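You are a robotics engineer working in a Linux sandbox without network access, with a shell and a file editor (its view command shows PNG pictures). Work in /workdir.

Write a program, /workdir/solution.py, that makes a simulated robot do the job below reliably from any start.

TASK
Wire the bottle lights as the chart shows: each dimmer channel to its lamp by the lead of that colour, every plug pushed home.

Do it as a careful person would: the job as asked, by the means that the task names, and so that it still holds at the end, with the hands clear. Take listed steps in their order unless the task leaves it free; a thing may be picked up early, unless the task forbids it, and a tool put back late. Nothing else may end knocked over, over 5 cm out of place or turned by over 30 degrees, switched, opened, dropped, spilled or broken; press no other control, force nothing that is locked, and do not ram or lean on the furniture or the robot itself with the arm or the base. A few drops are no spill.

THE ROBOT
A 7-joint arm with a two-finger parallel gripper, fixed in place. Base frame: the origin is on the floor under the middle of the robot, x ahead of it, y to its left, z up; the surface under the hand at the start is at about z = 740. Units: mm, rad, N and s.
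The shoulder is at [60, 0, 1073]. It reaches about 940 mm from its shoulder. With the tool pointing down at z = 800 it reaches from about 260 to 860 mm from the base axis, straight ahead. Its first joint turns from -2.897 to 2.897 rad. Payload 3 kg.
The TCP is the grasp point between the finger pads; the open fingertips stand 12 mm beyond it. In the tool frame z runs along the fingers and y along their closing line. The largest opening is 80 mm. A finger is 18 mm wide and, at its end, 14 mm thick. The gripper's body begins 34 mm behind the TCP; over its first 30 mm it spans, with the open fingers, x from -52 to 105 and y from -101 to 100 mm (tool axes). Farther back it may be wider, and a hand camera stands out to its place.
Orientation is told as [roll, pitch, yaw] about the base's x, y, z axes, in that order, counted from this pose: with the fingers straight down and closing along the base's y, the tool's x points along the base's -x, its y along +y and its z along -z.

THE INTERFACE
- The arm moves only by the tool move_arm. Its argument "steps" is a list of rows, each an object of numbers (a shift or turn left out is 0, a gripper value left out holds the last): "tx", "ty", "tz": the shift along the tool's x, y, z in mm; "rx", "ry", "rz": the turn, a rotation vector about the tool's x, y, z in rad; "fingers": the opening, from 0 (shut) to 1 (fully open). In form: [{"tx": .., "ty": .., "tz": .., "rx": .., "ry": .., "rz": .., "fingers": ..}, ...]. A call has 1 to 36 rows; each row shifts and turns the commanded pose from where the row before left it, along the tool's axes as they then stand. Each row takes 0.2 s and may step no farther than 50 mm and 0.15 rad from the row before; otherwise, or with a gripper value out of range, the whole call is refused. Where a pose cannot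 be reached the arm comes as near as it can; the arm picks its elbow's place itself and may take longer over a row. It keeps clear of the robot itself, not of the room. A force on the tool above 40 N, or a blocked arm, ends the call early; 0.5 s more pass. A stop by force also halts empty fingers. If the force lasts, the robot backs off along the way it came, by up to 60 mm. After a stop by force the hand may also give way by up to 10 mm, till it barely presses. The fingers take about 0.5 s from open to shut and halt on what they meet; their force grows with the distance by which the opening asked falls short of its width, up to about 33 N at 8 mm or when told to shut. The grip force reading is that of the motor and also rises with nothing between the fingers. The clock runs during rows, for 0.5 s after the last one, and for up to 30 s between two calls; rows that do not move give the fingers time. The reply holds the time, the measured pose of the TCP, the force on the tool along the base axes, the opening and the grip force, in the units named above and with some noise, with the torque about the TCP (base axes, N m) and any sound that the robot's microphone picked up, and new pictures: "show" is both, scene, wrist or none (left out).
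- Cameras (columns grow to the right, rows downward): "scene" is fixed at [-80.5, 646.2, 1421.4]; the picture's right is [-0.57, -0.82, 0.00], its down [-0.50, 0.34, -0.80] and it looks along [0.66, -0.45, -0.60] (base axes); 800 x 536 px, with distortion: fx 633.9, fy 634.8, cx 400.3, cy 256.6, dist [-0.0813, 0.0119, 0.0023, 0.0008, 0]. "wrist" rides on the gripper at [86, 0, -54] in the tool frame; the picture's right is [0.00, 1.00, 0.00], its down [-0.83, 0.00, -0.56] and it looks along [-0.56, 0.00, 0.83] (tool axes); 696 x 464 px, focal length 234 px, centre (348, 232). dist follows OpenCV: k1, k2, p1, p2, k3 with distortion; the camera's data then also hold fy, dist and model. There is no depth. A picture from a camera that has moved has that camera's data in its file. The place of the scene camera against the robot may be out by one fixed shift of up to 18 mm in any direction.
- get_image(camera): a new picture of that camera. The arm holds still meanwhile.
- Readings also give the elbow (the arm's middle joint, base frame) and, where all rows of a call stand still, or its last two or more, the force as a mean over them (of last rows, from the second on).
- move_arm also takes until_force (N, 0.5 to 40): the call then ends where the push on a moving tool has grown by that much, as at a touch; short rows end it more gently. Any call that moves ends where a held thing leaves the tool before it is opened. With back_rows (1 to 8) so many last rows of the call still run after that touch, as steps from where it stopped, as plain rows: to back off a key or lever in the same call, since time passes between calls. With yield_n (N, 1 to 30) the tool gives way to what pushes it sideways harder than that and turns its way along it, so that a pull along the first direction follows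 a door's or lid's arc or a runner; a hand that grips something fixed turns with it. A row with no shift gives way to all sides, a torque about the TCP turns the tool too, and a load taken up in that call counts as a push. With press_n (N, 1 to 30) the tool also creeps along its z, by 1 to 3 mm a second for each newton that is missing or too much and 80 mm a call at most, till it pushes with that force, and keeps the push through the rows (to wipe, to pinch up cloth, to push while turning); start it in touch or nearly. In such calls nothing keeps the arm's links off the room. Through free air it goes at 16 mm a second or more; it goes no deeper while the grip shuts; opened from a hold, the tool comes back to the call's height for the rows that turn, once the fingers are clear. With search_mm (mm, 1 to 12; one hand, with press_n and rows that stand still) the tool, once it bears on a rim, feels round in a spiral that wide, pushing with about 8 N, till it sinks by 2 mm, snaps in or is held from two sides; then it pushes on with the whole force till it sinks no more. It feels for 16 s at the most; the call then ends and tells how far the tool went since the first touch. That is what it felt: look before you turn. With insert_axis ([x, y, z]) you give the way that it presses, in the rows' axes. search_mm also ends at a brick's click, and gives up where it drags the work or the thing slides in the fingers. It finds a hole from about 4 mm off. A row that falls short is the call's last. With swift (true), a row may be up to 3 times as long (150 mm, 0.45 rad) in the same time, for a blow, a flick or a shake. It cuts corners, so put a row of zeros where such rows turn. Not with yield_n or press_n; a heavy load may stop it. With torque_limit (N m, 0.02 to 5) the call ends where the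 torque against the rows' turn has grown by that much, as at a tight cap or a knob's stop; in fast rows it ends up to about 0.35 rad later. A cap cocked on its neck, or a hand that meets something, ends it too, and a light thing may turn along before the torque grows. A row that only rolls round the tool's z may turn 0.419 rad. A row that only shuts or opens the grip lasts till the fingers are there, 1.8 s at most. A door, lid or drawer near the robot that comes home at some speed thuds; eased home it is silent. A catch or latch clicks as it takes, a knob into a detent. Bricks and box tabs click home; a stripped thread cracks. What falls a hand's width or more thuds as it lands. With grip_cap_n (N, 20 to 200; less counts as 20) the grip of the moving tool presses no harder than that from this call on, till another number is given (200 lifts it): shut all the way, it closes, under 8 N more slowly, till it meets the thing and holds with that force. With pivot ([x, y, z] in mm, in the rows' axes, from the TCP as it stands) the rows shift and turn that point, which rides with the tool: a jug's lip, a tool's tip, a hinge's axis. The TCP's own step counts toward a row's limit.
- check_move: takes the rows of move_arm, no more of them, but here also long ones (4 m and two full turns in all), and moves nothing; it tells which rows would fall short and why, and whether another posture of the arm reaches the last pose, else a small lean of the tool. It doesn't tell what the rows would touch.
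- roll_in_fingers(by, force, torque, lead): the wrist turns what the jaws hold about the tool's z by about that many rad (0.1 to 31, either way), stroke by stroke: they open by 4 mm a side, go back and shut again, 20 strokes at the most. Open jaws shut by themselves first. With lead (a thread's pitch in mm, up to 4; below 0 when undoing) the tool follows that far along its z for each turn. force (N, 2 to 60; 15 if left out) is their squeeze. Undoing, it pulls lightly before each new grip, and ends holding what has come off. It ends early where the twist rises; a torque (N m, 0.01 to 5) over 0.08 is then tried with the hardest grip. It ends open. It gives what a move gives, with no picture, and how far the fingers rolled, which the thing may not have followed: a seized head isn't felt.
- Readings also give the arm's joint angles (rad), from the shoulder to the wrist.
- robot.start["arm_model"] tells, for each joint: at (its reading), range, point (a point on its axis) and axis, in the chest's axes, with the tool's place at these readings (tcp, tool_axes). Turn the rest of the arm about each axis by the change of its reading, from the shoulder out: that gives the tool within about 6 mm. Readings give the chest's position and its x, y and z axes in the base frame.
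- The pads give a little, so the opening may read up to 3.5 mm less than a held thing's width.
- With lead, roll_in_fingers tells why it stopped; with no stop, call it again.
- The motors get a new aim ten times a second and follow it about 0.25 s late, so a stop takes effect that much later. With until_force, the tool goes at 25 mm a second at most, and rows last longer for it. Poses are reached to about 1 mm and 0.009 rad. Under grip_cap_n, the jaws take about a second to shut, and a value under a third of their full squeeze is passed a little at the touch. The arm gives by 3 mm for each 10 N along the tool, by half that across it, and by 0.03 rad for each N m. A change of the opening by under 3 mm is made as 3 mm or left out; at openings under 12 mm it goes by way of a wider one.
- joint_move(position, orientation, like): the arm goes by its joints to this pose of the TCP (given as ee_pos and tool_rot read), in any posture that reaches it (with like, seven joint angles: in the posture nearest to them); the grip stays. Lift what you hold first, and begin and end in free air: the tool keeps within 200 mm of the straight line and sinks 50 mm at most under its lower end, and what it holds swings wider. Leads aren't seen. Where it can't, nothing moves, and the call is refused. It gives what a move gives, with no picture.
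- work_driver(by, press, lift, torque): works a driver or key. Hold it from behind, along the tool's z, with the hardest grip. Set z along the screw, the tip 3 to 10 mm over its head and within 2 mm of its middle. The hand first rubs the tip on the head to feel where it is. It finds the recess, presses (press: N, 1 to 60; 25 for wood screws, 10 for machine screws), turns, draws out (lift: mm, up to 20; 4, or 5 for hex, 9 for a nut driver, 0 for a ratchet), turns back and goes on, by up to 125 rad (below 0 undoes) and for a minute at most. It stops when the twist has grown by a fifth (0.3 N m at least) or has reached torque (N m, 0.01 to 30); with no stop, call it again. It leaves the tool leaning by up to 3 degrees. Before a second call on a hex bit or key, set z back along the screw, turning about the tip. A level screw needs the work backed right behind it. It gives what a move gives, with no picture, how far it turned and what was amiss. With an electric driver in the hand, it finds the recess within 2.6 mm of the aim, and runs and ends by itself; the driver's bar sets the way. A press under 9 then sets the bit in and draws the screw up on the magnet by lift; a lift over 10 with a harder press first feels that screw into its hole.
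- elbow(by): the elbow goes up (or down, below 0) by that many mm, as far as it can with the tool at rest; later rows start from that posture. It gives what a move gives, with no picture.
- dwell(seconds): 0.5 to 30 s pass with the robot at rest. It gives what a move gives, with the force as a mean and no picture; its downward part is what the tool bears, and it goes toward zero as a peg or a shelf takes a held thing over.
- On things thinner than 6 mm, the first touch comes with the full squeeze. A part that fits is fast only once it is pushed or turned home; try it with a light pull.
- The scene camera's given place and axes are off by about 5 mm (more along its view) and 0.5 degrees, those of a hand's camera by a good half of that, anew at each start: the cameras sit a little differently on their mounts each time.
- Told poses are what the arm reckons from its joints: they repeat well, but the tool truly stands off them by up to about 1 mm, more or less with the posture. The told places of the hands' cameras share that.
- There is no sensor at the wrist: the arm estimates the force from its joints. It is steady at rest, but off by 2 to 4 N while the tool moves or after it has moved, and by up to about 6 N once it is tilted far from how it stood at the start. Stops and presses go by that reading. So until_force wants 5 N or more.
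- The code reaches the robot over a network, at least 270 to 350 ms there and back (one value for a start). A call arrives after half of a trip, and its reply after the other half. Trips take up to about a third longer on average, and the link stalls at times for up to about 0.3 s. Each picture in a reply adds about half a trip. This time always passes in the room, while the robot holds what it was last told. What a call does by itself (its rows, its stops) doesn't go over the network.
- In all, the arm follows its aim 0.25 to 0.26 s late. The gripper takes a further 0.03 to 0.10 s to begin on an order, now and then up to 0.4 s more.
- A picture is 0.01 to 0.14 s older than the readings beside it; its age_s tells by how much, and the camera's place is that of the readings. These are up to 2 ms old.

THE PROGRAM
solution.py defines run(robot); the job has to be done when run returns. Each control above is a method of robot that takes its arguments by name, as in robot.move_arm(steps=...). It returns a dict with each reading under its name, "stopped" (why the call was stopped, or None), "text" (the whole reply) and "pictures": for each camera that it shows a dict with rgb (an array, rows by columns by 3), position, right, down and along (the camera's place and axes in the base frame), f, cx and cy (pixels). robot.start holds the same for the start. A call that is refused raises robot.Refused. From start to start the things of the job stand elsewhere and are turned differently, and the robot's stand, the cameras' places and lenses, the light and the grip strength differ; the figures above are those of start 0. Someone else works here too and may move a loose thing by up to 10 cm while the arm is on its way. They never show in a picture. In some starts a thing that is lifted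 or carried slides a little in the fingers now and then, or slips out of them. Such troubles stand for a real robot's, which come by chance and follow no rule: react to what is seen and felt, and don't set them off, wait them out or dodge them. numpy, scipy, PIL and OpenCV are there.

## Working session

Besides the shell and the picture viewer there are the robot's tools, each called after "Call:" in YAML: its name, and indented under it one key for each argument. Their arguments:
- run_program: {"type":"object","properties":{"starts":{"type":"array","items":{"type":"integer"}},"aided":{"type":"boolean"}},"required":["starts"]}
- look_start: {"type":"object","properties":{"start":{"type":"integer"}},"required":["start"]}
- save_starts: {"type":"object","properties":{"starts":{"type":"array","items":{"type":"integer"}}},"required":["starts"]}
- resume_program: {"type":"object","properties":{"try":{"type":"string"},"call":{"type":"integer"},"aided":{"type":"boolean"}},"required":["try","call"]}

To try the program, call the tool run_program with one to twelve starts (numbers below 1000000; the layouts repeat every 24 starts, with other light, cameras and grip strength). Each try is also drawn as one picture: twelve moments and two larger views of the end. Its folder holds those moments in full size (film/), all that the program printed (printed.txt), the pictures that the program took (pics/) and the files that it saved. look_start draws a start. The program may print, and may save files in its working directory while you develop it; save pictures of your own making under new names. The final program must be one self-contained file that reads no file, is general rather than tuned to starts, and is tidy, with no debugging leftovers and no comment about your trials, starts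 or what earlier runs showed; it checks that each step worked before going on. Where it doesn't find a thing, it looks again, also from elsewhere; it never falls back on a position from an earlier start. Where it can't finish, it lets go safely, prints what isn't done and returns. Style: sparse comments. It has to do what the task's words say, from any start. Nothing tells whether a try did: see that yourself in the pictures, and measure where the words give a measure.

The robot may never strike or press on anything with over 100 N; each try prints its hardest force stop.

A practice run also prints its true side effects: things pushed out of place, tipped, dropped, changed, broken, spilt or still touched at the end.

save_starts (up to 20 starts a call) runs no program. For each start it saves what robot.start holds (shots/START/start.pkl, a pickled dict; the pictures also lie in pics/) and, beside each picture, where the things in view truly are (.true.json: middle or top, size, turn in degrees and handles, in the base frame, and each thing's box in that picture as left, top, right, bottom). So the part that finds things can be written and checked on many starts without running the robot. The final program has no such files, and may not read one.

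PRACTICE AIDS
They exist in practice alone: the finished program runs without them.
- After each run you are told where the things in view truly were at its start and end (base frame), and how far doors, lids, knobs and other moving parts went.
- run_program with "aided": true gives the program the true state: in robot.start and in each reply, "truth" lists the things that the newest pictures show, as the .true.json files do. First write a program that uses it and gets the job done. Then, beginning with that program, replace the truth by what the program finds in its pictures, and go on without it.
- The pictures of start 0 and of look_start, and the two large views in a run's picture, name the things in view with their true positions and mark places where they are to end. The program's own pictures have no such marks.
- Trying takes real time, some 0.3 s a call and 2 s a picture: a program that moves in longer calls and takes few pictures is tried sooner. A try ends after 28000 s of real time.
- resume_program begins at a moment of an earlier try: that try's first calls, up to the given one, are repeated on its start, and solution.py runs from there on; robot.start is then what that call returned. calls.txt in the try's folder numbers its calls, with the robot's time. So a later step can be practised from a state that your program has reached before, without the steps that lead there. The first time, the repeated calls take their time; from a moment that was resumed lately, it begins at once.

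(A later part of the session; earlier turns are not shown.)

```bash
cd /workdir && cat src/f_job.py
```

```text
class Setback(Exception):
    """A step did not work; the job goes on from a new look at the table."""


class Job:
    """Places on the table are told as (ahead, left): from the middle of the dimmer's socket face."""
    ROUNDS, TRIES = 48, 9

    def __init__(self, robot):
        self.robot, self.arm = robot, Arm(robot)
        self.mount = self.gains = self.boxes = self.row = self.held = None
        self.views, self.loose, self.bad_spots, self.shoved = [], {}, [], {}
        self.plugged = {colour: [] for colour in COLOURS}
        self.tries = dict.fromkeys(COLOURS, 0)

    def box_of(self, name):
        return next(box for box in self.boxes if name in box.names)

    def socket(self, name):
        return self.box_of(name).socket(name)

    def in_sockets(self):
        return [(self.box_of(name), name) for names in self.plugged.values() for name in names]

    def spot(self, ahead, left, z):
        return self.row.middle + ahead * self.row.ahead + left * self.row.left + (z - SOCKET_Z) * UP

    def in_row(self, point):
        return (point - self.row.middle) @ self.row.ahead, (point - self.row.middle) @ self.row.left

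    def ends(self, colour):
        """A lead's sockets: the right-hand one, then the left-hand one."""
        return sorted(CHART[colour], key=lambda name: self.in_row(self.socket(name))[1])

    def move(self, how, *pose, **options):
        if not how(*pose, **options):
            raise Setback('the arm was stopped or fell short')

    def carry(self, poses):
        if not self.arm.carry(poses):
            raise Setback('the lead is caught or has slipped out')

    def picture(self, place, axes, gap):
        self.move(self.arm.travel, place, axes, look=True, gap=gap)
        return View(self.arm.reply['pictures']['wrist'])

    def look(self, place, axes, **options):
        self.move(self.arm.travel, place, axes, look=True, **options)
        return HandView(self.arm.reply, self.mount, self.gains, self.row)

    def find_row(self):
        """The boxes' rough places, from the first pictures or else by looking round."""
        discs = [disc for picture in self.robot.start['pictures'].values() for disc in find_discs(View(picture))]
        for yaw in (0, 0.6, -0.6, 1.2, -1.2):
            if fit_row(discs):
                break
            discs += find_discs(self.picture(450 * heading(yaw) + 1060 * UP, tool_axes(yaw, 0.1), 0))
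        self.boxes = fit_row(discs)
        if not self.boxes:
            raise Setback('the boxes were not found')
        self.row = self.boxes[1]

    def find_boxes(self):
        """Measures the boxes' places and the hand camera's mount."""
        self.find_row()
        stations = ((-100, 0, 850, 0, 0.1, 0), (-100, 90, 850, -0.6, 0.1, 0), (-110, 200, 840, 0, 0.4, 0),
                    (-100, -90, 850, 0.6, 0.1, 0), (-110, -200, 840, 0, 0.3, -0.3), (-70, 0, 810, 0, 0.3, 0))
        for aside in (0, 25, -25):
            overview = self.picture(self.spot(-150, 3 * aside, 1010), tool_axes(self.row.yaw, -0.1), 0)
            self.boxes = fit_row(find_discs(overview)) or self.boxes
            self.row = Box(1, self.boxes[1].middle, self.boxes[1].yaw)
            self.gains = white_balance(overview, self.row)
            views = [self.picture(self.spot(ahead, left + aside, z), tool_axes(self.row.yaw + yaw, lean, roll), 80)
                     for ahead, left, z, yaw, lean, roll in stations]
            for box in self.boxes:
                if len(find_rings(views, box, 14.0)) < 3:
                    seek_box(views, box, box.names, self.boxes)
            self.mount = calibrate(views, self.boxes)
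            if self.mount is not None:
                self.row = Box(1, self.boxes[1].middle, self.boxes[1].yaw)
                log('row', self.row.middle, self.row.yaw, self.mount[:3], self.mount[3:] * 1000)  # dbg
                save('cal', (self.mount, self.gains, [(b.middle, b.yaw) for b in self.boxes]))  # dbg
                return
        raise Setback('the sockets were not found')

    def survey(self, elsewhere):
        """Looks over the table, follows boxes that have moved and forgets plugs that have come out."""
        stations = ([(-130, -370), (-170, -180), (-100, 0), (-170, 180), (-130, 370)] if elsewhere else
                    [(-130, -270), (-80, -90), (-130, 90), (-80, 270)])
        self.arm.go(np.array([*self.arm.place[:2], max(self.arm.place[2], 935)]))
        self.arm.unwind()
        self.views = [self.look(self.spot(ahead, left, 935), tool_axes(self.row.yaw, -0.15), gap=30)
                      for ahead, left in stations[::1 if self.in_row(self.arm.place)[1] < 0 else -1]]
        self.arm.lift_elbow()
        for box in self.boxes:
            empty = [name for name in box.names if (box, name) not in self.in_sockets()]
            if not all(looks_empty(self.views, box, name) for name in empty):
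                before = box.middle  # dbg
                seek_box(self.views, box, empty, self.boxes)
                log('SEEK', box.names, box.middle - before)  # dbg
        for names in self.plugged.values():
            if any(looks_empty(self.views, self.box_of(name), name) for name in names): log('CAME OUT', names)  # dbg
            names[:] = [name for name in names if not looks_empty(self.views, self.box_of(name), name)]
        self.loose = {colour: find_plugs(self.views, colour, self.boxes, 0.5 if elsewhere else 0.6)[:2 - len(names)]
                      for colour, names in self.plugged.items() if len(names) < 2}
        log('survey', {c: [(*np.round(self.in_row(p.middle)).astype(int).tolist(), round(p.middle[2]), round(np.degrees(wrap(p.yaw - self.row.yaw))), round(p.match, 2)) for p in ps] for c, ps in self.loose.items()}, len(self.views))  # dbg

    def arc(self, colour):
        """Roughly where a lead's cord lies once both of its plugs are home."""
        right, left = (self.socket(name) for name in self.ends(colour))
        bulge = np.interp(np.linalg.norm(left - right), (190, 280), (165, 115))
        angles = np.linspace(0, np.pi, 60)[:, None]
        return (right + left + np.cos(angles) * (left - right)) / 2 - np.sin(angles) ** 0.7 * bulge * self.row.ahead

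    def off_arc(self, colour, points):
        return np.linalg.norm((points[..., None, :] - self.arc(colour))[..., :2], axis=-1).min(-1)

    def crowding(self, colour):
        """A function that tells how hard a plug of this colour would be to take at points on the table."""
        room = free_room(self.views, colour, self.row)
        done = [other for other, names in self.plugged.items() if len(names) == 2]

        def cost(points):
            ahead, left = self.in_row(points)
            return (np.maximum(42 - room(points), 0) + np.maximum(np.abs(left) - 380, 0)
                    + 1.5 * np.maximum(np.abs(ahead + 180) - 50, 0)
                    + sum(np.maximum(48 - self.off_arc(other, points), 0) for other in done))
        return cost

    def open_spot(self, colour, ahead, left, leeway):
        """The spot near this one where a plug would lie freest."""
        middle = self.spot(ahead, left, TABLE)
        points = grid(middle, self.row.left, self.row.ahead, leeway, 30, 5).reshape(-1, 3)
        costs = self.crowding(colour)(points) + ((points - middle) ** 2).sum(1) / 250
        costs += sum(np.maximum(15 - 0.4 * np.linalg.norm(points - spot, axis=1), 0) for spot in self.bad_spots)
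        return points[costs.argmin()]

    def next_colour(self):
        """A lead that is half done, or else the first in the order that buries the fewest loose plugs."""
        todo = [colour for colour in COLOURS if len(self.plugged[colour]) < 2 and self.tries[colour] < self.TRIES]
        ready = [colour for colour in todo if self.tries[colour] // 3 == min(self.tries[c] // 3 for c in todo)]
        begun = [colour for colour in ready if self.plugged[colour]]
        if begun or not ready:
            return next(iter(begun), None)

        def buried(plug, colour):
            (_, low), (_, high) = (self.in_row(self.socket(name)) for name in self.ends(colour))
            behind = low < self.in_row(plug.middle)[1] < high
            return max(np.clip((50 - self.off_arc(colour, plug.middle)) / 25, 0, 1), 0.3 * behind)

        burial = {(plug, colour): buried(plug, colour) for plugs in self.loose.values() for plug in plugs
                  for colour in COLOURS}
        done = tuple(colour for colour in COLOURS if len(self.plugged[colour]) == 2)

        def cost(order):
            covers = [[max((burial[plug, other] for other in done + order[:k]), default=0)
                       for plug in self.loose[colour]] for k, colour in enumerate(order)]
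            return sum(min(cover) + 0.2 * max(cover) for cover in covers if cover)

        return min((order for order in itertools.permutations(todo) if order[0] in ready), key=cost)[0]

    def lean_at(self, name):
        """How far the fingers have to lean in order to reach a socket."""
        box = self.box_of(name)
        place = box.socket(name) - 12 * box.ahead + GRIP_OVER * UP
        return self.arm.angles(place, self.arm.eased(place, tool_axes(box.yaw, LEAN)))[1]

    def plan(self, views, plug, name):
        others = sum(self.loose.values(), [])
        grasp = plan_grasp(self.arm, views, plug, others, self.boxes, self.in_sockets(), min(self.lean_at(name), 0.33))
        if grasp:
            grasp.cost += 40 * self.failures_near(plug.middle)
        return grasp if grasp and grasp.cost < 75 else None

    def failures_near(self, point):
        return sum(np.linalg.norm(point - spot) < 14 for spot in self.bad_spots)

    def near_enough(self, held, free, name, other):
        """Whether a lead can go to its first socket with its free plug left where it lies."""
        side = np.sign((self.socket(other) - self.socket(name)) @ self.row.left)
        offset = side * (free.middle - self.socket(name)) @ self.row.left
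        return (30 < offset < 230 and side * (free.middle - held.middle) @ self.row.left > 20
                and self.in_row(free.middle)[0] < -95 and free.axis @ self.row.ahead > 0.6)

    def advance(self, colour, plugs):
        """Gets one more plug of a lead home. If none can be taken, drags one free or lays the lead out afresh."""
        right, left = self.ends(colour)
        moves = []
        for plug, (name, other) in itertools.product(plugs, ((right, left), (left, right))):
            grasp = name not in self.plugged[colour] and self.plan(self.views, plug, name)
            free = next((p for p in plugs if p is not plug), None)
            if grasp and (self.plugged[colour] or free and self.near_enough(plug, free, name, other)
                          and self.plan(self.views, free, other)):
                moves.append((grasp.cost, plug, name, False))
            elif grasp and name == right:
                moves.append((grasp.cost + 15, plug, name, True))
        if moves:
            cost, plug, name, afresh = min(moves, key=lambda move: move[0])
            log('move', colour, name, cost, afresh)  # dbg
            self.pick(plug, name)
        else:
            self.tries[colour] += 1
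            drag = self.plan_drag(colour, plugs)
            if drag and (not self.plugged[colour] or self.tries[colour] % 3):
                return self.drag(*drag)
            if not self.plugged[colour]:
                raise Setback('no part of the lead can be taken')
            self.bad_spots += [plug.middle for plug in plugs]
            log('unplug', colour)  # dbg
            self.unplug(colour)
            name, afresh = right, True
        if afresh:
            self.lay_out(self.open_spot(colour, -200, self.in_row(self.socket(name))[1] + 215, 45))
        self.plug_in(name)

    def close_views(self, point, yaw):
        yaw = self.row.yaw + np.clip(wrap(yaw - self.row.yaw), -0.9, 0.9)
        return [self.look(np.array([*point[:2], 850]) + ahead * heading(yaw) + left * heading(yaw + np.pi / 2),
                          tool_axes(yaw, 0.05), gap=30) for ahead, left in ((0, 45), (40, -45))]

    def descend(self, grasp):
        arm = self.arm
        self.move(arm.go, grasp.place + 45 * UP, grasp.axes, step=10, gap=grasp.gap)
        if not (arm.go(grasp.place + 5 * UP, until_force=9) and arm.go(grasp.place, step=1.3, until_force=9)):
            if arm.place[2] > grasp.place[2] + 3.5:
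                raise Setback('the fingers met something')
            arm.go(arm.place + 0.5 * UP)
        arm.grip(0)
        log('gripped', arm.gap, arm.measured()[0] - grasp.place, arm.force)  # dbg

    def pick(self, seen, name):
        arm, colour = self.arm, seen.colour
        views = self.close_views(seen.middle, seen.yaw)
        plug = min(find_plugs(views, colour, self.boxes), default=None,
                   key=lambda plug: np.linalg.norm(plug.middle - seen.middle))
        if plug is None or np.linalg.norm(plug.middle - seen.middle) > 30:
            self.bad_spots.append(seen.middle)
            raise Setback('the plug is no longer there')
        grasp = self.plan(views, plug, name)
        if grasp:
            views.append(self.look(grasp.place + 60 * UP, grasp.axes, gap=grasp.gap))
            again = fit_plug(views[-1:], plug, (2, 2, 0.3, 0.1, 0.03))
            if again.match < 0.5 or np.linalg.norm(again.middle - plug.middle) > 4:
                self.bad_spots.append(seen.middle)
                raise Setback('the plug has moved')
            plug = fit_plug(views, plug, (5, 5, 3, 0.3, 0.3))
            grasp = self.plan(views, plug, name)
        if not grasp:
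            self.bad_spots += [seen.middle] * 2
            raise Setback('no room for the hand')
        log('grasp', colour, self.in_row(plug.middle), plug.middle[2], 'pitch', np.degrees(plug.axis[2]), 'match', plug.match, again.match, 'cost', grasp.cost, 'gap', grasp.gap, arm.angles(grasp.place, grasp.axes) - [plug.yaw, 0, 0])  # dbg
        self.bad_spots.append(plug.middle)
        self.descend(grasp)
        if not 12 < arm.gap < 15.8:
            raise Setback('the fingers did not close on the plug alone')
        place, axes = arm.measured()
        if not arm.carry([(arm.place + 60 * UP, None)]):
            arm.go(place + 2 * UP, until_force=9)
            raise Setback('the lead is caught')
        self.bad_spots.pop()
        self.held = Plug(colour, (plug.middle - place) @ axes * [1, 0, 1], unit(plug.axis @ axes * [1, 0, 1]))

    def unplug(self, colour):
        """Takes a lead's seated plug out again."""
        arm, (name,) = self.arm, self.plugged[colour]
        box = self.box_of(name)
        plug = Plug(colour, box.socket(name) - BARREL_HALF * box.ahead, box.ahead)
        place, axes = plug.middle - GRIP_BACK * box.ahead + (GRIP_OVER - 1) * UP, tool_axes(box.yaw, self.lean_at(name))
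        self.move(arm.travel, place + 70 * UP, axes, gap=22)
        self.descend(Grasp(plug, place, axes, 22, 0))
        if not 12 < arm.gap < 15.8:
            raise Setback('the fingers did not close on the plug alone')
        (place, axes), base = arm.measured(), arm.force
        if not arm.go(place - 22 * box.ahead, step=1.5, loaded=True) or (arm.force - base) @ box.ahead > 6:
            arm.go(place, step=1.5, loaded=True)
            raise Setback('the plug does not come out')
        self.plugged[colour].clear()
        self.held = Plug(colour, (plug.middle - place) @ axes * [1, 0, 1], plug.axis @ axes)
        self.carry([(arm.place + 50 * UP, None)])

    def drags(self, plug, crowding):
        """(cost, pinch, shift) for straight drags of the cord. The plug partly moves along, partly trails."""
        shifts = np.array([far * heading(k * np.pi / 8) for far in (40, 70, 110, 160) for k in range(16)])
        trace = trace_cord(self.views, plug)
        for k in range(6, min(len(trace) - 2, 52), 3):
            piece = Plug(plug.colour, trace[k], unit(trace[k - 2] - trace[k + 2]))
            pinch = plan_pinch(self.arm, self.views, piece, self.boxes, self.in_sockets())
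            if not pinch:
                continue
            ends, stiff = piece.middle + shifts, np.interp(4 * k, (25, 110), (0.7, 0.1))
            trailing = ends + np.linalg.norm(plug.middle - piece.middle) * unit(plug.middle - ends)
            costs = (stiff * crowding(plug.middle + shifts) + (1 - stiff) * crowding(trailing) + pinch.cost + 0.3 * k
                     + 0.07 * np.linalg.norm(shifts, axis=1) + 0.04 * np.maximum(-shifts @ self.row.ahead, 0)
                     + 0.08 * np.maximum(shifts @ piece.axis, 0) + 25 * self.failures_near(piece.middle))
            allowed = (np.abs(self.in_row(ends)[0] + 180) < 85) & (np.linalg.norm(trailing - plug.middle, axis=1) > 20)
            for name in self.plugged[plug.colour]:
                allowed &= np.linalg.norm(ends - self.socket(name), axis=1) < CORD_LENGTH - 4 * k - 20
            yield from ((cost, pinch, shift) for cost, shift in zip(costs[allowed], shifts[allowed]))

    def way_is_free(self, pinch, shift):
        places = [pinch.place + part * shift for part in (0.33, 0.67, 1)]
        return all(self.arm.reaches(place, pinch.axes)
                   and hand_room(place, pinch.axes, self.boxes, self.in_sockets()) > 8
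                   and cords_in_way(self.views, pinch.plug, place, pinch.axes, 6, True) < np.inf for place in places)

    def plan_drag(self, colour, plugs):
        crowding = self.crowding(colour)
        drags = sorted((drag for plug in plugs for drag in self.drags(plug, crowding)), key=lambda drag: drag[0])
        return next(((pinch, shift) for cost, pinch, shift in drags[:300]
                     if (cost < 35 or not self.plugged[colour]) and self.way_is_free(pinch, shift)), None)

    def drag(self, pinch, shift):
        """Pinches the cord behind a plug that cannot be taken, and drags that plug into the open."""
        arm, piece = self.arm, pinch.plug
        self.bad_spots.append(piece.middle)
        log('tug', piece.colour, pinch.cost, self.in_row(piece.middle), np.degrees(wrap(piece.yaw - self.row.yaw)), 'to', self.in_row(piece.middle + shift), arm.angles(pinch.place, pinch.axes) - [piece.yaw, 0, 0])  # dbg
        view = self.look(pinch.place + 70 * UP, pinch.axes, gap=pinch.gap)
        across = piece.middle + np.arange(-3, 4)[:, None] * pinch.axes[:, 1]
        if COLOURS.index(piece.colour) not in view.label_at(across):
            raise Setback('the cord has moved')
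        self.descend(pinch)
        if not 0.8 < arm.gap < 6:
            raise Setback('the fingers did not close on the cord alone')
        start = arm.place
        self.carry([(start + 14 * UP, None), (start + shift + 14 * UP, None), (start + shift + 8 * UP, None)])
        self.let_go()

    def check_hold(self):
        """Measures, in the last picture, how the plug sits in the fingers."""
        if self.arm.gap < 10:
            raise Setback('the plug has slipped out')
        place, axes = self.arm.measured()
        guess = Plug(self.held.colour, place + axes @ self.held.middle, axes @ self.held.axis)
        view = HandView(self.arm.reply, self.mount, self.gains, self.row, guess)
        starts = [(along, 0, up, 0, pitch) for along in (0, -5, 5) for up in (-4, 0, 4) for pitch in (-0.3, 0, 0.3)]
        plug = fit_plug([view], guess, (1.5, 0.7, 3, 0.03, 0.3), starts)
        log('hold', self.held.colour, plug.match, (plug.middle - place) @ axes, 'shift', (plug.middle - guess.middle) @ axes, 'pitch', np.degrees(np.arcsin(plug.axis[2])), np.degrees(np.arcsin(guess.axis[2])), 'gap', self.arm.gap)  # dbg
        if plug.match < 0.91 - 0.02 * self.tries[plug.colour]:
            raise Setback('the plug has turned in the fingers')
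        self.held = Plug(plug.colour, (plug.middle - place) @ axes, unit(plug.axis @ axes * [1, 0, 1]))

    def lay_out(self, landing):
        """Lifts the lead clear by the held plug, lets the free plug down at landing and lays the cord to the right."""
        arm, top = self.arm, TABLE + CORD_LENGTH + 62
        ahead, left = self.in_row(arm.place)
        self.carry([(self.spot(min(ahead, -110), left, 900), None)])
        arm.lift_elbow()
        self.carry([(self.spot(-130, left, top), None)])
        outward = wrap(yaw_of(landing - 43 * self.row.left - arm.shoulder) - self.row.yaw)
        yaw = self.row.yaw + max(-np.pi / 2, outward - 1.75)
        ahead, left = self.in_row(landing + 43 * heading(yaw) - 12 * self.row.ahead)
        log('lay', *self.in_row(landing), np.degrees(yaw - self.row.yaw))  # dbg
        way = [(self.spot(ahead, left - aside, z), tool_axes(yaw, LEAN))
               for aside, z in ((0, top), (0, top - 40), (65, 1070), (145, 975), (210, 865))]
        self.move(arm.follow, way[:1], step=18, rest=6)
        self.move(arm.follow, way[1:], step=12)
        arm.lift_elbow()

    def socket_pose(self, name):
        """The tool's pose with the held plug's pin just at the socket's mouth."""
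        box = self.box_of(name)
        level = np.arctan2(self.held.axis[2], -self.held.axis[0])
        tip = self.held.middle + (BARREL_HALF + PIN) * self.held.axis
        options = sorted((abs(more) + 0.4 * abs(roll), more, roll) for more in np.arange(-10, 13) * 0.02
                         for roll in np.arange(-10, 11) * 0.02 if level + more < 0.56)
        for _, more, roll in options:
            axes = tool_axes(box.yaw, level + more, roll)
            place = box.socket(name) + 0.5 * UP - axes @ tip
            home = place + (PIN + 6) * box.ahead
            if self.arm.reaches(home, axes) and box.distance(home + HAND[HAND[:, 2] < -30] @ axes.T).min() > 3:
                return place, axes
        raise Setback('the plug sits too crooked in the fingers to reach its socket')

    def sight_socket(self, name):
        """Measures the socket's place from two poses, first on the side where the held cord does not hide it."""
        arm, box = self.arm, self.box_of(name)
        axes = self.socket_pose(name)[1]
        for side in (1, -1) if name == self.ends(self.held.colour)[0] else (-1, 1):
            far, near = (box.socket(name) - axes @ [x, -24 * side, z] for x, z in ((-55, 80), (-20, 62)))
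            if arm.place[2] < arm.SAFE_Z:
                self.carry([(np.array([*arm.place[:2], arm.SAFE_Z]), None)])
            self.carry([(far, axes)])
            arm.lift_elbow()
            views = [self.look(place, axes, step=15) for place in (far, near)]
            before = box.socket(name)  # dbg
            if refit_box(views, box, name):
                log('box', name, self.in_row(box.socket(name) - before + self.row.middle), np.degrees(box.yaw - self.row.yaw))  # dbg
                return
        raise Setback('the socket is not where it was')

    def push_in(self, name):
        """Pushes in short steps; True once the plug is heard to snap home."""
        arm, box = self.arm, self.box_of(name)
        mouth, base, touch = self.socket_pose(name)[0], arm.force, PIN + 0.5
        trace = []  # dbg
        for _ in range(25):
            moved = arm.go(arm.place + 1.5 * box.ahead, loaded=True)
            depth, push = (arm.measured()[0] - mouth) @ box.ahead, (base - arm.force) @ box.ahead
            trace.append('%.1f:%.0f' % (depth, push))  # dbg
            if 'snap' in arm.heard:
                arm.go(arm.place + 1.0 * box.ahead, loaded=True)
                log('snap', name, *trace, 'end %.1f:%.0f' % ((arm.measured()[0] - mouth) @ box.ahead, (base - arm.force) @ box.ahead), 'off', (arm.measured()[0] - mouth) @ box.left, (arm.measured()[0] - mouth)[2], 'F', (arm.force - base) @ box.left, (arm.force - base)[2])  # dbg
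                return True
            if push > 5:
                touch = min(touch, depth)
            if not moved or push > (15.5 if depth < touch + 1.5 else 30) or depth > touch + PIN - 0.5:
                break
        log('nosnap', name, *trace)  # dbg
        return False

    def wedged(self, name, free):
        """Backs off a little. If the socket holds on to the pin, grips the plug afresh as it sits there."""
        arm, box = self.arm, self.box_of(name)
        arm.go(arm.measured()[0] - 3 * box.ahead, step=1.5, loaded=True, rest=1)
        log('wedge?', (arm.force - free) @ box.ahead)  # dbg
        if (arm.force - free) @ box.ahead < 7:
            return False
        arm.go(arm.measured()[0])
        arm.grip(20)
        arm.grip(0)
        return True

    def plug_in(self, name):
        arm, box = self.arm, self.box_of(name)
        self.sight_socket(name)
        for left, up in ((0, 0), (0, 0), (0, -2), (0, 2), (2, 0), (-2, 0)):
            if self.shoved.get(box, 0) > 36:
                raise Setback('the box must not be pushed any farther')
            place, axes = self.socket_pose(name)
            self.move(arm.go, place - 14 * box.ahead + 25 * UP, axes, step=12)
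            self.move(arm.go, place - 12 * box.ahead, axes, until_force=10, look=True)
            self.check_hold()
            place, axes = self.socket_pose(name)
            place = place - 3 * box.ahead + left * box.left + up * UP
            self.move(arm.go, place, axes, step=4)
            self.move(arm.go, arm.place + 0.7 * (place - arm.measured()[0]))
            log('aim', name, arm.angles(place, axes) - [box.yaw, 0, 0], arm.stretch(place, axes), arm.measured()[0] - place)  # dbg
            free = arm.force
            if self.push_in(name) or self.wedged(name, free) and self.push_in(name):
                arm.go(arm.measured()[0])
                arm.grip(22)
                self.plugged[self.held.colour].append(name)
                self.held = None
                return self.move(arm.go, arm.place + 30 * UP, step=8)
            arm.go(place - 8 * box.ahead, step=4)
            before = box.socket(name)
            self.sight_socket(name)
            self.shoved[box] = self.shoved.get(box, 0) + (box.socket(name) - before) @ box.ahead
        raise Setback('the plug does not go in')

    def let_go(self):
        """Lays down what the fingers hold, opens them and rises."""
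        arm = self.arm
        if self.held and arm.gap > 10:
            colour, left = self.held.colour, self.in_row(arm.place)[1]
            for name in self.plugged[colour]:
                left += np.clip(self.in_row(self.socket(name))[1] - left, -110, 110)
            spot = self.open_spot(colour, -170, left, 40)
            height = max(arm.place[2], arm.SAFE_Z)
            arm.carry([(np.array([*arm.place[:2], height]), None),
                       (np.array([*spot[:2], height]), tool_axes(self.row.yaw, LEAN))])
            arm.go(np.array([*arm.place[:2], TABLE + 22]), until_force=7)
        self.held = None
        arm.grip(min(max(arm.gap + 6, 20), 80))
        arm.carry([(np.array([*arm.place[:2], max(arm.place[2], arm.SAFE_Z)]), None)])

    def work(self):
        self.find_boxes()
        elsewhere = False
        for _ in range(self.ROUNDS):
            colour = None
            try:
                self.survey(elsewhere)
                colour = self.next_colour()
                if not colour:
                    return
                if not self.loose[colour] and not elsewhere:
                    raise Setback('the plug is not in sight')
                self.advance(colour, self.loose[colour])
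                elsewhere = False
            except Setback as setback:
                log('SETBACK', colour, setback)  # dbg
                shot(self)  # dbg
                if colour:
                    self.tries[colour] += 1
                elsewhere = not elsewhere
                self.let_go()

    def missing(self):
        return [f'the {colour} lead is not plugged into {name}' for colour, names in CHART.items()
                for name in names if name not in self.plugged[colour]]


def run(robot):
    job = Job(robot)
    JOB.append(job)  # dbg
    try:
        job.work()
    except (Setback, robot.Refused) as trouble:
        print('Stopped:', trouble)
        job.let_go()
    print('Not done: ' + '; '.join(job.missing()) if job.missing() else 'All twelve plugs are home.')
    print(job.tries)  # dbg
```

```bash
cd /workdir && cat src/a_core.py src/d_grasp.py src/z_dbg.py build.sh
```

```text
"""Wires the bottle lights: each dimmer channel to its lamp by the lead that the chart names."""
import contextlib
import itertools

import cv2
import numpy as np
from scipy import ndimage
from scipy.optimize import least_squares
from scipy.spatial.transform import Rotation

# The chart (lead: channel, lamp) and the labels on the boxes, from left to right.
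CHART = {'red': ('1', 'SCHNAPPS'), 'yellow': ('2', 'VODKA'), 'blue': ('3', 'SODA'),
         'white': ('4', 'BELLINI'), 'green': ('5', 'GIN'), 'orange': ('6', 'RUM')}
LABELS = (('VODKA', 'SCHNAPPS', 'BELLINI'), ('1', '2', '3', '4', '5', '6'), ('SODA', 'RUM', 'GIN'))
COLOURS = tuple(CHART)

# Sizes in mm. A plug's place is the middle of its barrel.
TABLE = 740.0
SOCKET_Z = TABLE + 36.0
BOX_TOP = TABLE + 72.0
BOX_DEPTH = 96.0
BOX_WIDTHS = (230.0, 240.0, 230.0)
BOX_PITCHES = (74.0, 36.0, 74.0)
BOX_SPACING = 260.0
STRIP_DEPTH, STRIP_HALF = 290.0, 590.0
DISC_R = 32.0
BARREL_R, BARREL_HALF = 7.5, 13.5
SLEEVE, PIN = 12.0, 9.0
CORD_R, CORD_LENGTH = 2.25, 360.0

UP = np.array([0.0, 0.0, 1.0])
TOOL_DOWN = np.diag([-1.0, 1.0, -1.0])


def unit(v):
    return v / np.linalg.norm(v, axis=-1, keepdims=True)


def heading(yaw):
    return np.array([np.cos(yaw), np.sin(yaw), 0.0])


def yaw_of(v):
    return float(np.arctan2(v[1], v[0]))


def wrap(angle):
    return (angle + np.pi) % (2 * np.pi) - np.pi


def turn(vector):
    return Rotation.from_rotvec(vector).as_matrix()


def tool_axes(yaw, lean=0.0, roll=0.0):
    """Fingers down and facing along yaw; lean swings their tips forward, roll to the left."""
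    return Rotation.from_euler('ZXY', [yaw, roll, -lean]).as_matrix() @ TOOL_DOWN


def pose_of(reply):
    axes = Rotation.from_euler('xyz', reply['tool_rot']).as_matrix() @ TOOL_DOWN
    return np.array(reply['ee_pos'], float), axes


class View:
    """A picture with its camera. mount corrects a hand camera: shift and turn in its own axes."""

    def __init__(self, picture, mount=None):
        self.rgb = np.ascontiguousarray(picture['rgb'])
        self.gray = cv2.cvtColor(self.rgb, cv2.COLOR_RGB2GRAY).astype(np.float32)
        self.focal = np.array([picture['f'], picture.get('fy', picture['f'])], float)
        self.middle = np.array([picture['cx'], picture['cy']], float) - 0.5
        self.dist = np.array(picture.get('dist', np.zeros(5)), float)
        self.told_place = np.array(picture['position'], float)
        told = np.array([picture['right'], picture['down'], picture['along']], float).T
        self.told_axes = Rotation.from_matrix(told).as_matrix()
        self.set_mount(np.zeros(6) if mount is None else mount)

    def set_mount(self, mount):
        self.place = self.told_place + self.told_axes @ mount[:3]
        self.axes = self.told_axes @ turn(mount[3:])

    def depth(self, points):
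        return (np.asarray(points) - self.place) @ self.axes[:, 2]

    def project(self, points):
        local = (np.asarray(points, float) - self.place) @ self.axes
        xy = local[..., :2] / np.maximum(local[..., 2:], 1e-3)
        if self.dist.any():
            k1, k2, p1, p2, k3 = self.dist
            x, y = np.moveaxis(np.clip(xy, -1.5, 1.5), -1, 0)
            r2 = x * x + y * y
            gain = 1 + r2 * (k1 + r2 * (k2 + r2 * k3))
            xy = np.stack([x * gain + 2 * p1 * x * y + p2 * (r2 + 2 * x * x),
                           y * gain + 2 * p2 * x * y + p1 * (r2 + 2 * y * y)], -1)
        return np.clip(xy * self.focal + self.middle, -3e4, 3e4)

    def rays(self, pixels):
        xy = (np.asarray(pixels, float) - self.middle) / self.focal
        if self.dist.any():
            xy = cv2.undistortPoints(xy.reshape(-1, 1, 2), np.eye(3), self.dist).reshape(xy.shape)
        return unit(np.concatenate([xy, np.ones_like(xy[..., :1])], -1) @ self.axes.T)

    def at_height(self, pixels, z):
        rays = self.rays(pixels)
        return self.place + rays * (z - self.place[2]) / np.minimum(rays[..., 2:], -1e-3)

    def sample(self, image, points, outside=0, how=cv2.INTER_LINEAR):
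        """The image's values at a 2-D array of points."""
        return cv2.remap(image, self.project(points).astype(np.float32), None, how,
                         borderMode=cv2.BORDER_CONSTANT, borderValue=outside)


def grid(origin, across, down, half_width, half_height, step):
    u = np.arange(-round(half_width / step), round(half_width / step) + 1) * step
    v = np.arange(-round(half_height / step), round(half_height / step) + 1) * step
    return origin + u[None, :, None] * across + v[:, None, None] * down




def block(xs, ys, zs):
    return np.array(list(itertools.product(xs, ys, zs)), float)


# Points on the hand in tool axes: body, the block ahead of it, camera and fingers.
HAND = np.concatenate([block((-23, 23), np.linspace(-102, 102, 15), (-34, -50)),
                       block((-32, 32), np.linspace(-102, 102, 7), (-70,)),
                       block((-52,), (-35, 0, 35), (-34, -60)),
                       block((60, 85, 105), (-22, 0, 22), (-42, -70)),
                       block((-10, 10), (-28, 0, 28), (12, -4)), block((-11, 11), (-40, 40), (-20,))])
LEAN, GRIP_BACK, GRIP_OVER = 0.25, 3.0, 8.5


def hand_room(place, axes, boxes, plugged):
    """The least distance of the hand from the boxes and from the plugs in the (box, socket) pairs."""
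    points = place + HAND @ axes.T
    room = min(box.distance(points).min() for box in boxes)
    for box, name in plugged:
        spine = box.socket(name) - np.array([8, 20, 32, 44])[:, None] * box.ahead
        room = min(room, np.linalg.norm(points[:, None] - spine, axis=-1).min() - BARREL_R + 3)
    return room


def cords_in_way(views, target, place, axes, gap, only_others=False):
    """The cost of the cords that the fingers would meet; infinite where one could get caught in them."""
    flat = np.array([heading(yaw_of(-axes[:, 0])), heading(yaw_of(axes[:, 1])), UP])
    local = block(np.arange(-10, 11, 2), np.arange(-32, 33, 2), [2.5, 7, *np.arange(14, 50, 3)])
    local = local[np.abs(local[:, 1]) < gap / 2 + 15]
    points = np.array([*(place + 11 * axes[:, 2])[:2], TABLE]) + local @ flat
    labels = lead_at(views, points)
    own = np.abs((points - target.middle) @ heading(target.yaw + np.pi / 2)) < 12
    labels[(own | only_others) & (labels == COLOURS.index(target.colour))] = -1
    low, between = local[:, 2] < 10, np.abs(local[:, 1]) < gap / 2 + 2
    high = np.zeros(len(points), bool)
    for number in set(labels[~low & (labels >= 0)]):
        chosen = ~low & (labels == number)
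        high[chosen] = raised(views, COLOURS[number], points[chosen])
    if (high & between).sum() > 5 or high.sum() > 25:
        return np.inf
    return float((low & (labels >= 0)) @ np.where(between, 0.4, 0.2) + high.sum())


def barrel_in_way(plugs, target, place, axes, gap):
    """Whether a finger would come down on another plug."""
    spines = [plug.middle + along * plug.axis for plug in plugs for along in (-9, 0, 9)
              if np.linalg.norm(plug.middle - target.middle) > 13]
    local = np.abs((np.reshape(spines, (-1, 3)) - place - 9 * axes[:, 2]) @ axes[:, :2])
    return bool((np.linalg.norm(np.maximum(local - [9, gap / 2 + 14], 0), axis=1) < 4).any())


class Grasp:
    def __init__(self, plug, place, axes, gap, cost):
        self.plug, self.place, self.axes, self.gap, self.cost = plug, place, axes, gap, cost


def plan_grasp(arm, views, plug, others, boxes, plugged, lean):
    """The grasp nearest to the one that gives this lean at the socket and keeps clear of things, or None."""
    lean += np.arcsin(plug.axis[2])
    options = sorted((40 * abs(twist) + 30 * abs(tilt - lean) + 80 * abs(roll), twist, tilt, roll)
                     for twist in (0, -0.15, 0.15, -0.3, 0.3, -0.45, 0.45)
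                     for tilt in set(np.clip(lean + np.array([0, -0.14, -0.07, 0.08]), -0.3, 0.33))
                     for roll in (0, -0.08, 0.08))
    for cost, twist, tilt, roll in options:
        axes = tool_axes(plug.yaw + twist, tilt, roll)
        grasps = []
        for back, gap in itertools.product((GRIP_BACK, GRIP_BACK + 4), (28 + 14 * abs(twist), 21 + 22 * abs(twist))):
            place = plug.middle - back * heading(plug.yaw + twist) - GRIP_OVER * np.tan(roll) * axes[:, 1]
            place[2] = max(plug.middle[2] - 1, TABLE + BARREL_R + 25 * abs(roll)) + GRIP_OVER
            if (arm.reaches(place, axes) and hand_room(place, axes, boxes, plugged) > 6
                    and not barrel_in_way(others, plug, place, axes, gap)):
                cords = cords_in_way(views, plug, place, axes, gap)
                grasps.append(Grasp(plug, place, axes, gap, cost + cords + back - GRIP_BACK + 3 * (gap < 28)))
        if grasps:
            return min((grasp for grasp in grasps if grasp.cost < np.inf), key=lambda grasp: grasp.cost, default=None)
    return None


def plan_pinch(arm, views, piece, boxes, plugged):
    """The same for a piece of cord on the table, given like a plug."""
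    if lead_at(views, piece.middle + np.array([[0, 0, 0], [0, 0, 2]])).max() != COLOURS.index(piece.colour):
        return None
    for twist, tilt in itertools.product((0, -0.35, 0.35, np.pi), (0.05, 0.2, 0.33)):
        axes = tool_axes(piece.yaw + twist, tilt)
        place = piece.middle - CORD_R * UP - 12 * axes[:, 2] + 9 * np.sin(tilt) * UP
        if arm.reaches(place, axes) and hand_room(place, axes, boxes, plugged) > 8:
            cost = 5 * cords_in_way(views, piece, place, axes, 18) + 5 * abs(twist) + 30 * tilt
            return Grasp(piece, place, axes, 18, cost) if cost < np.inf else None
    return None


import pickle
JOB = []
PICS = [0]


def fmt(x):
    if isinstance(x, (float, np.floating)): return '%.2f' % x
    if isinstance(x, (tuple, list, np.ndarray)): return '[' + ' '.join(fmt(v) for v in x) + ']'
    if isinstance(x, dict): return ' '.join(k + ':' + fmt(v) for k, v in x.items())
    return str(x)


def log(*a):
    if JOB:
        with open('log.txt', 'a') as f: f.write('%.0f #%d ' % (JOB[-1].arm.reply['time_s'], PICS[0]) + ' '.join(fmt(x) for x in a) + '\n')


def save(name, x):
    pickle.dump(x, open(name + '.pkl', 'wb'))


def shot(job):
    job.robot.get_image(camera='scene')


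STOP_AT = [1e9]


def jlog(arm):
    r = arm.reply
    with open('joints.txt', 'a') as f: f.write('%.0f #%d %s %s %s\n' % (r['time_s'], PICS[0], fmt(r['joint angles']), fmt(r['ee_pos']), fmt(arm.angles(*arm.measured()))))
    if r['time_s'] > STOP_AT[0]: raise SystemExit
#!/bin/sh
# no argument: with logging; "final": without
if [ "$1" = final ]; then cat src/[a-y]*.py | grep -v '# dbg$' > solution.py; else cat src/*.py > solution.py; fi
python -c "import ast;ast.parse(open('solution.py').read())"
```

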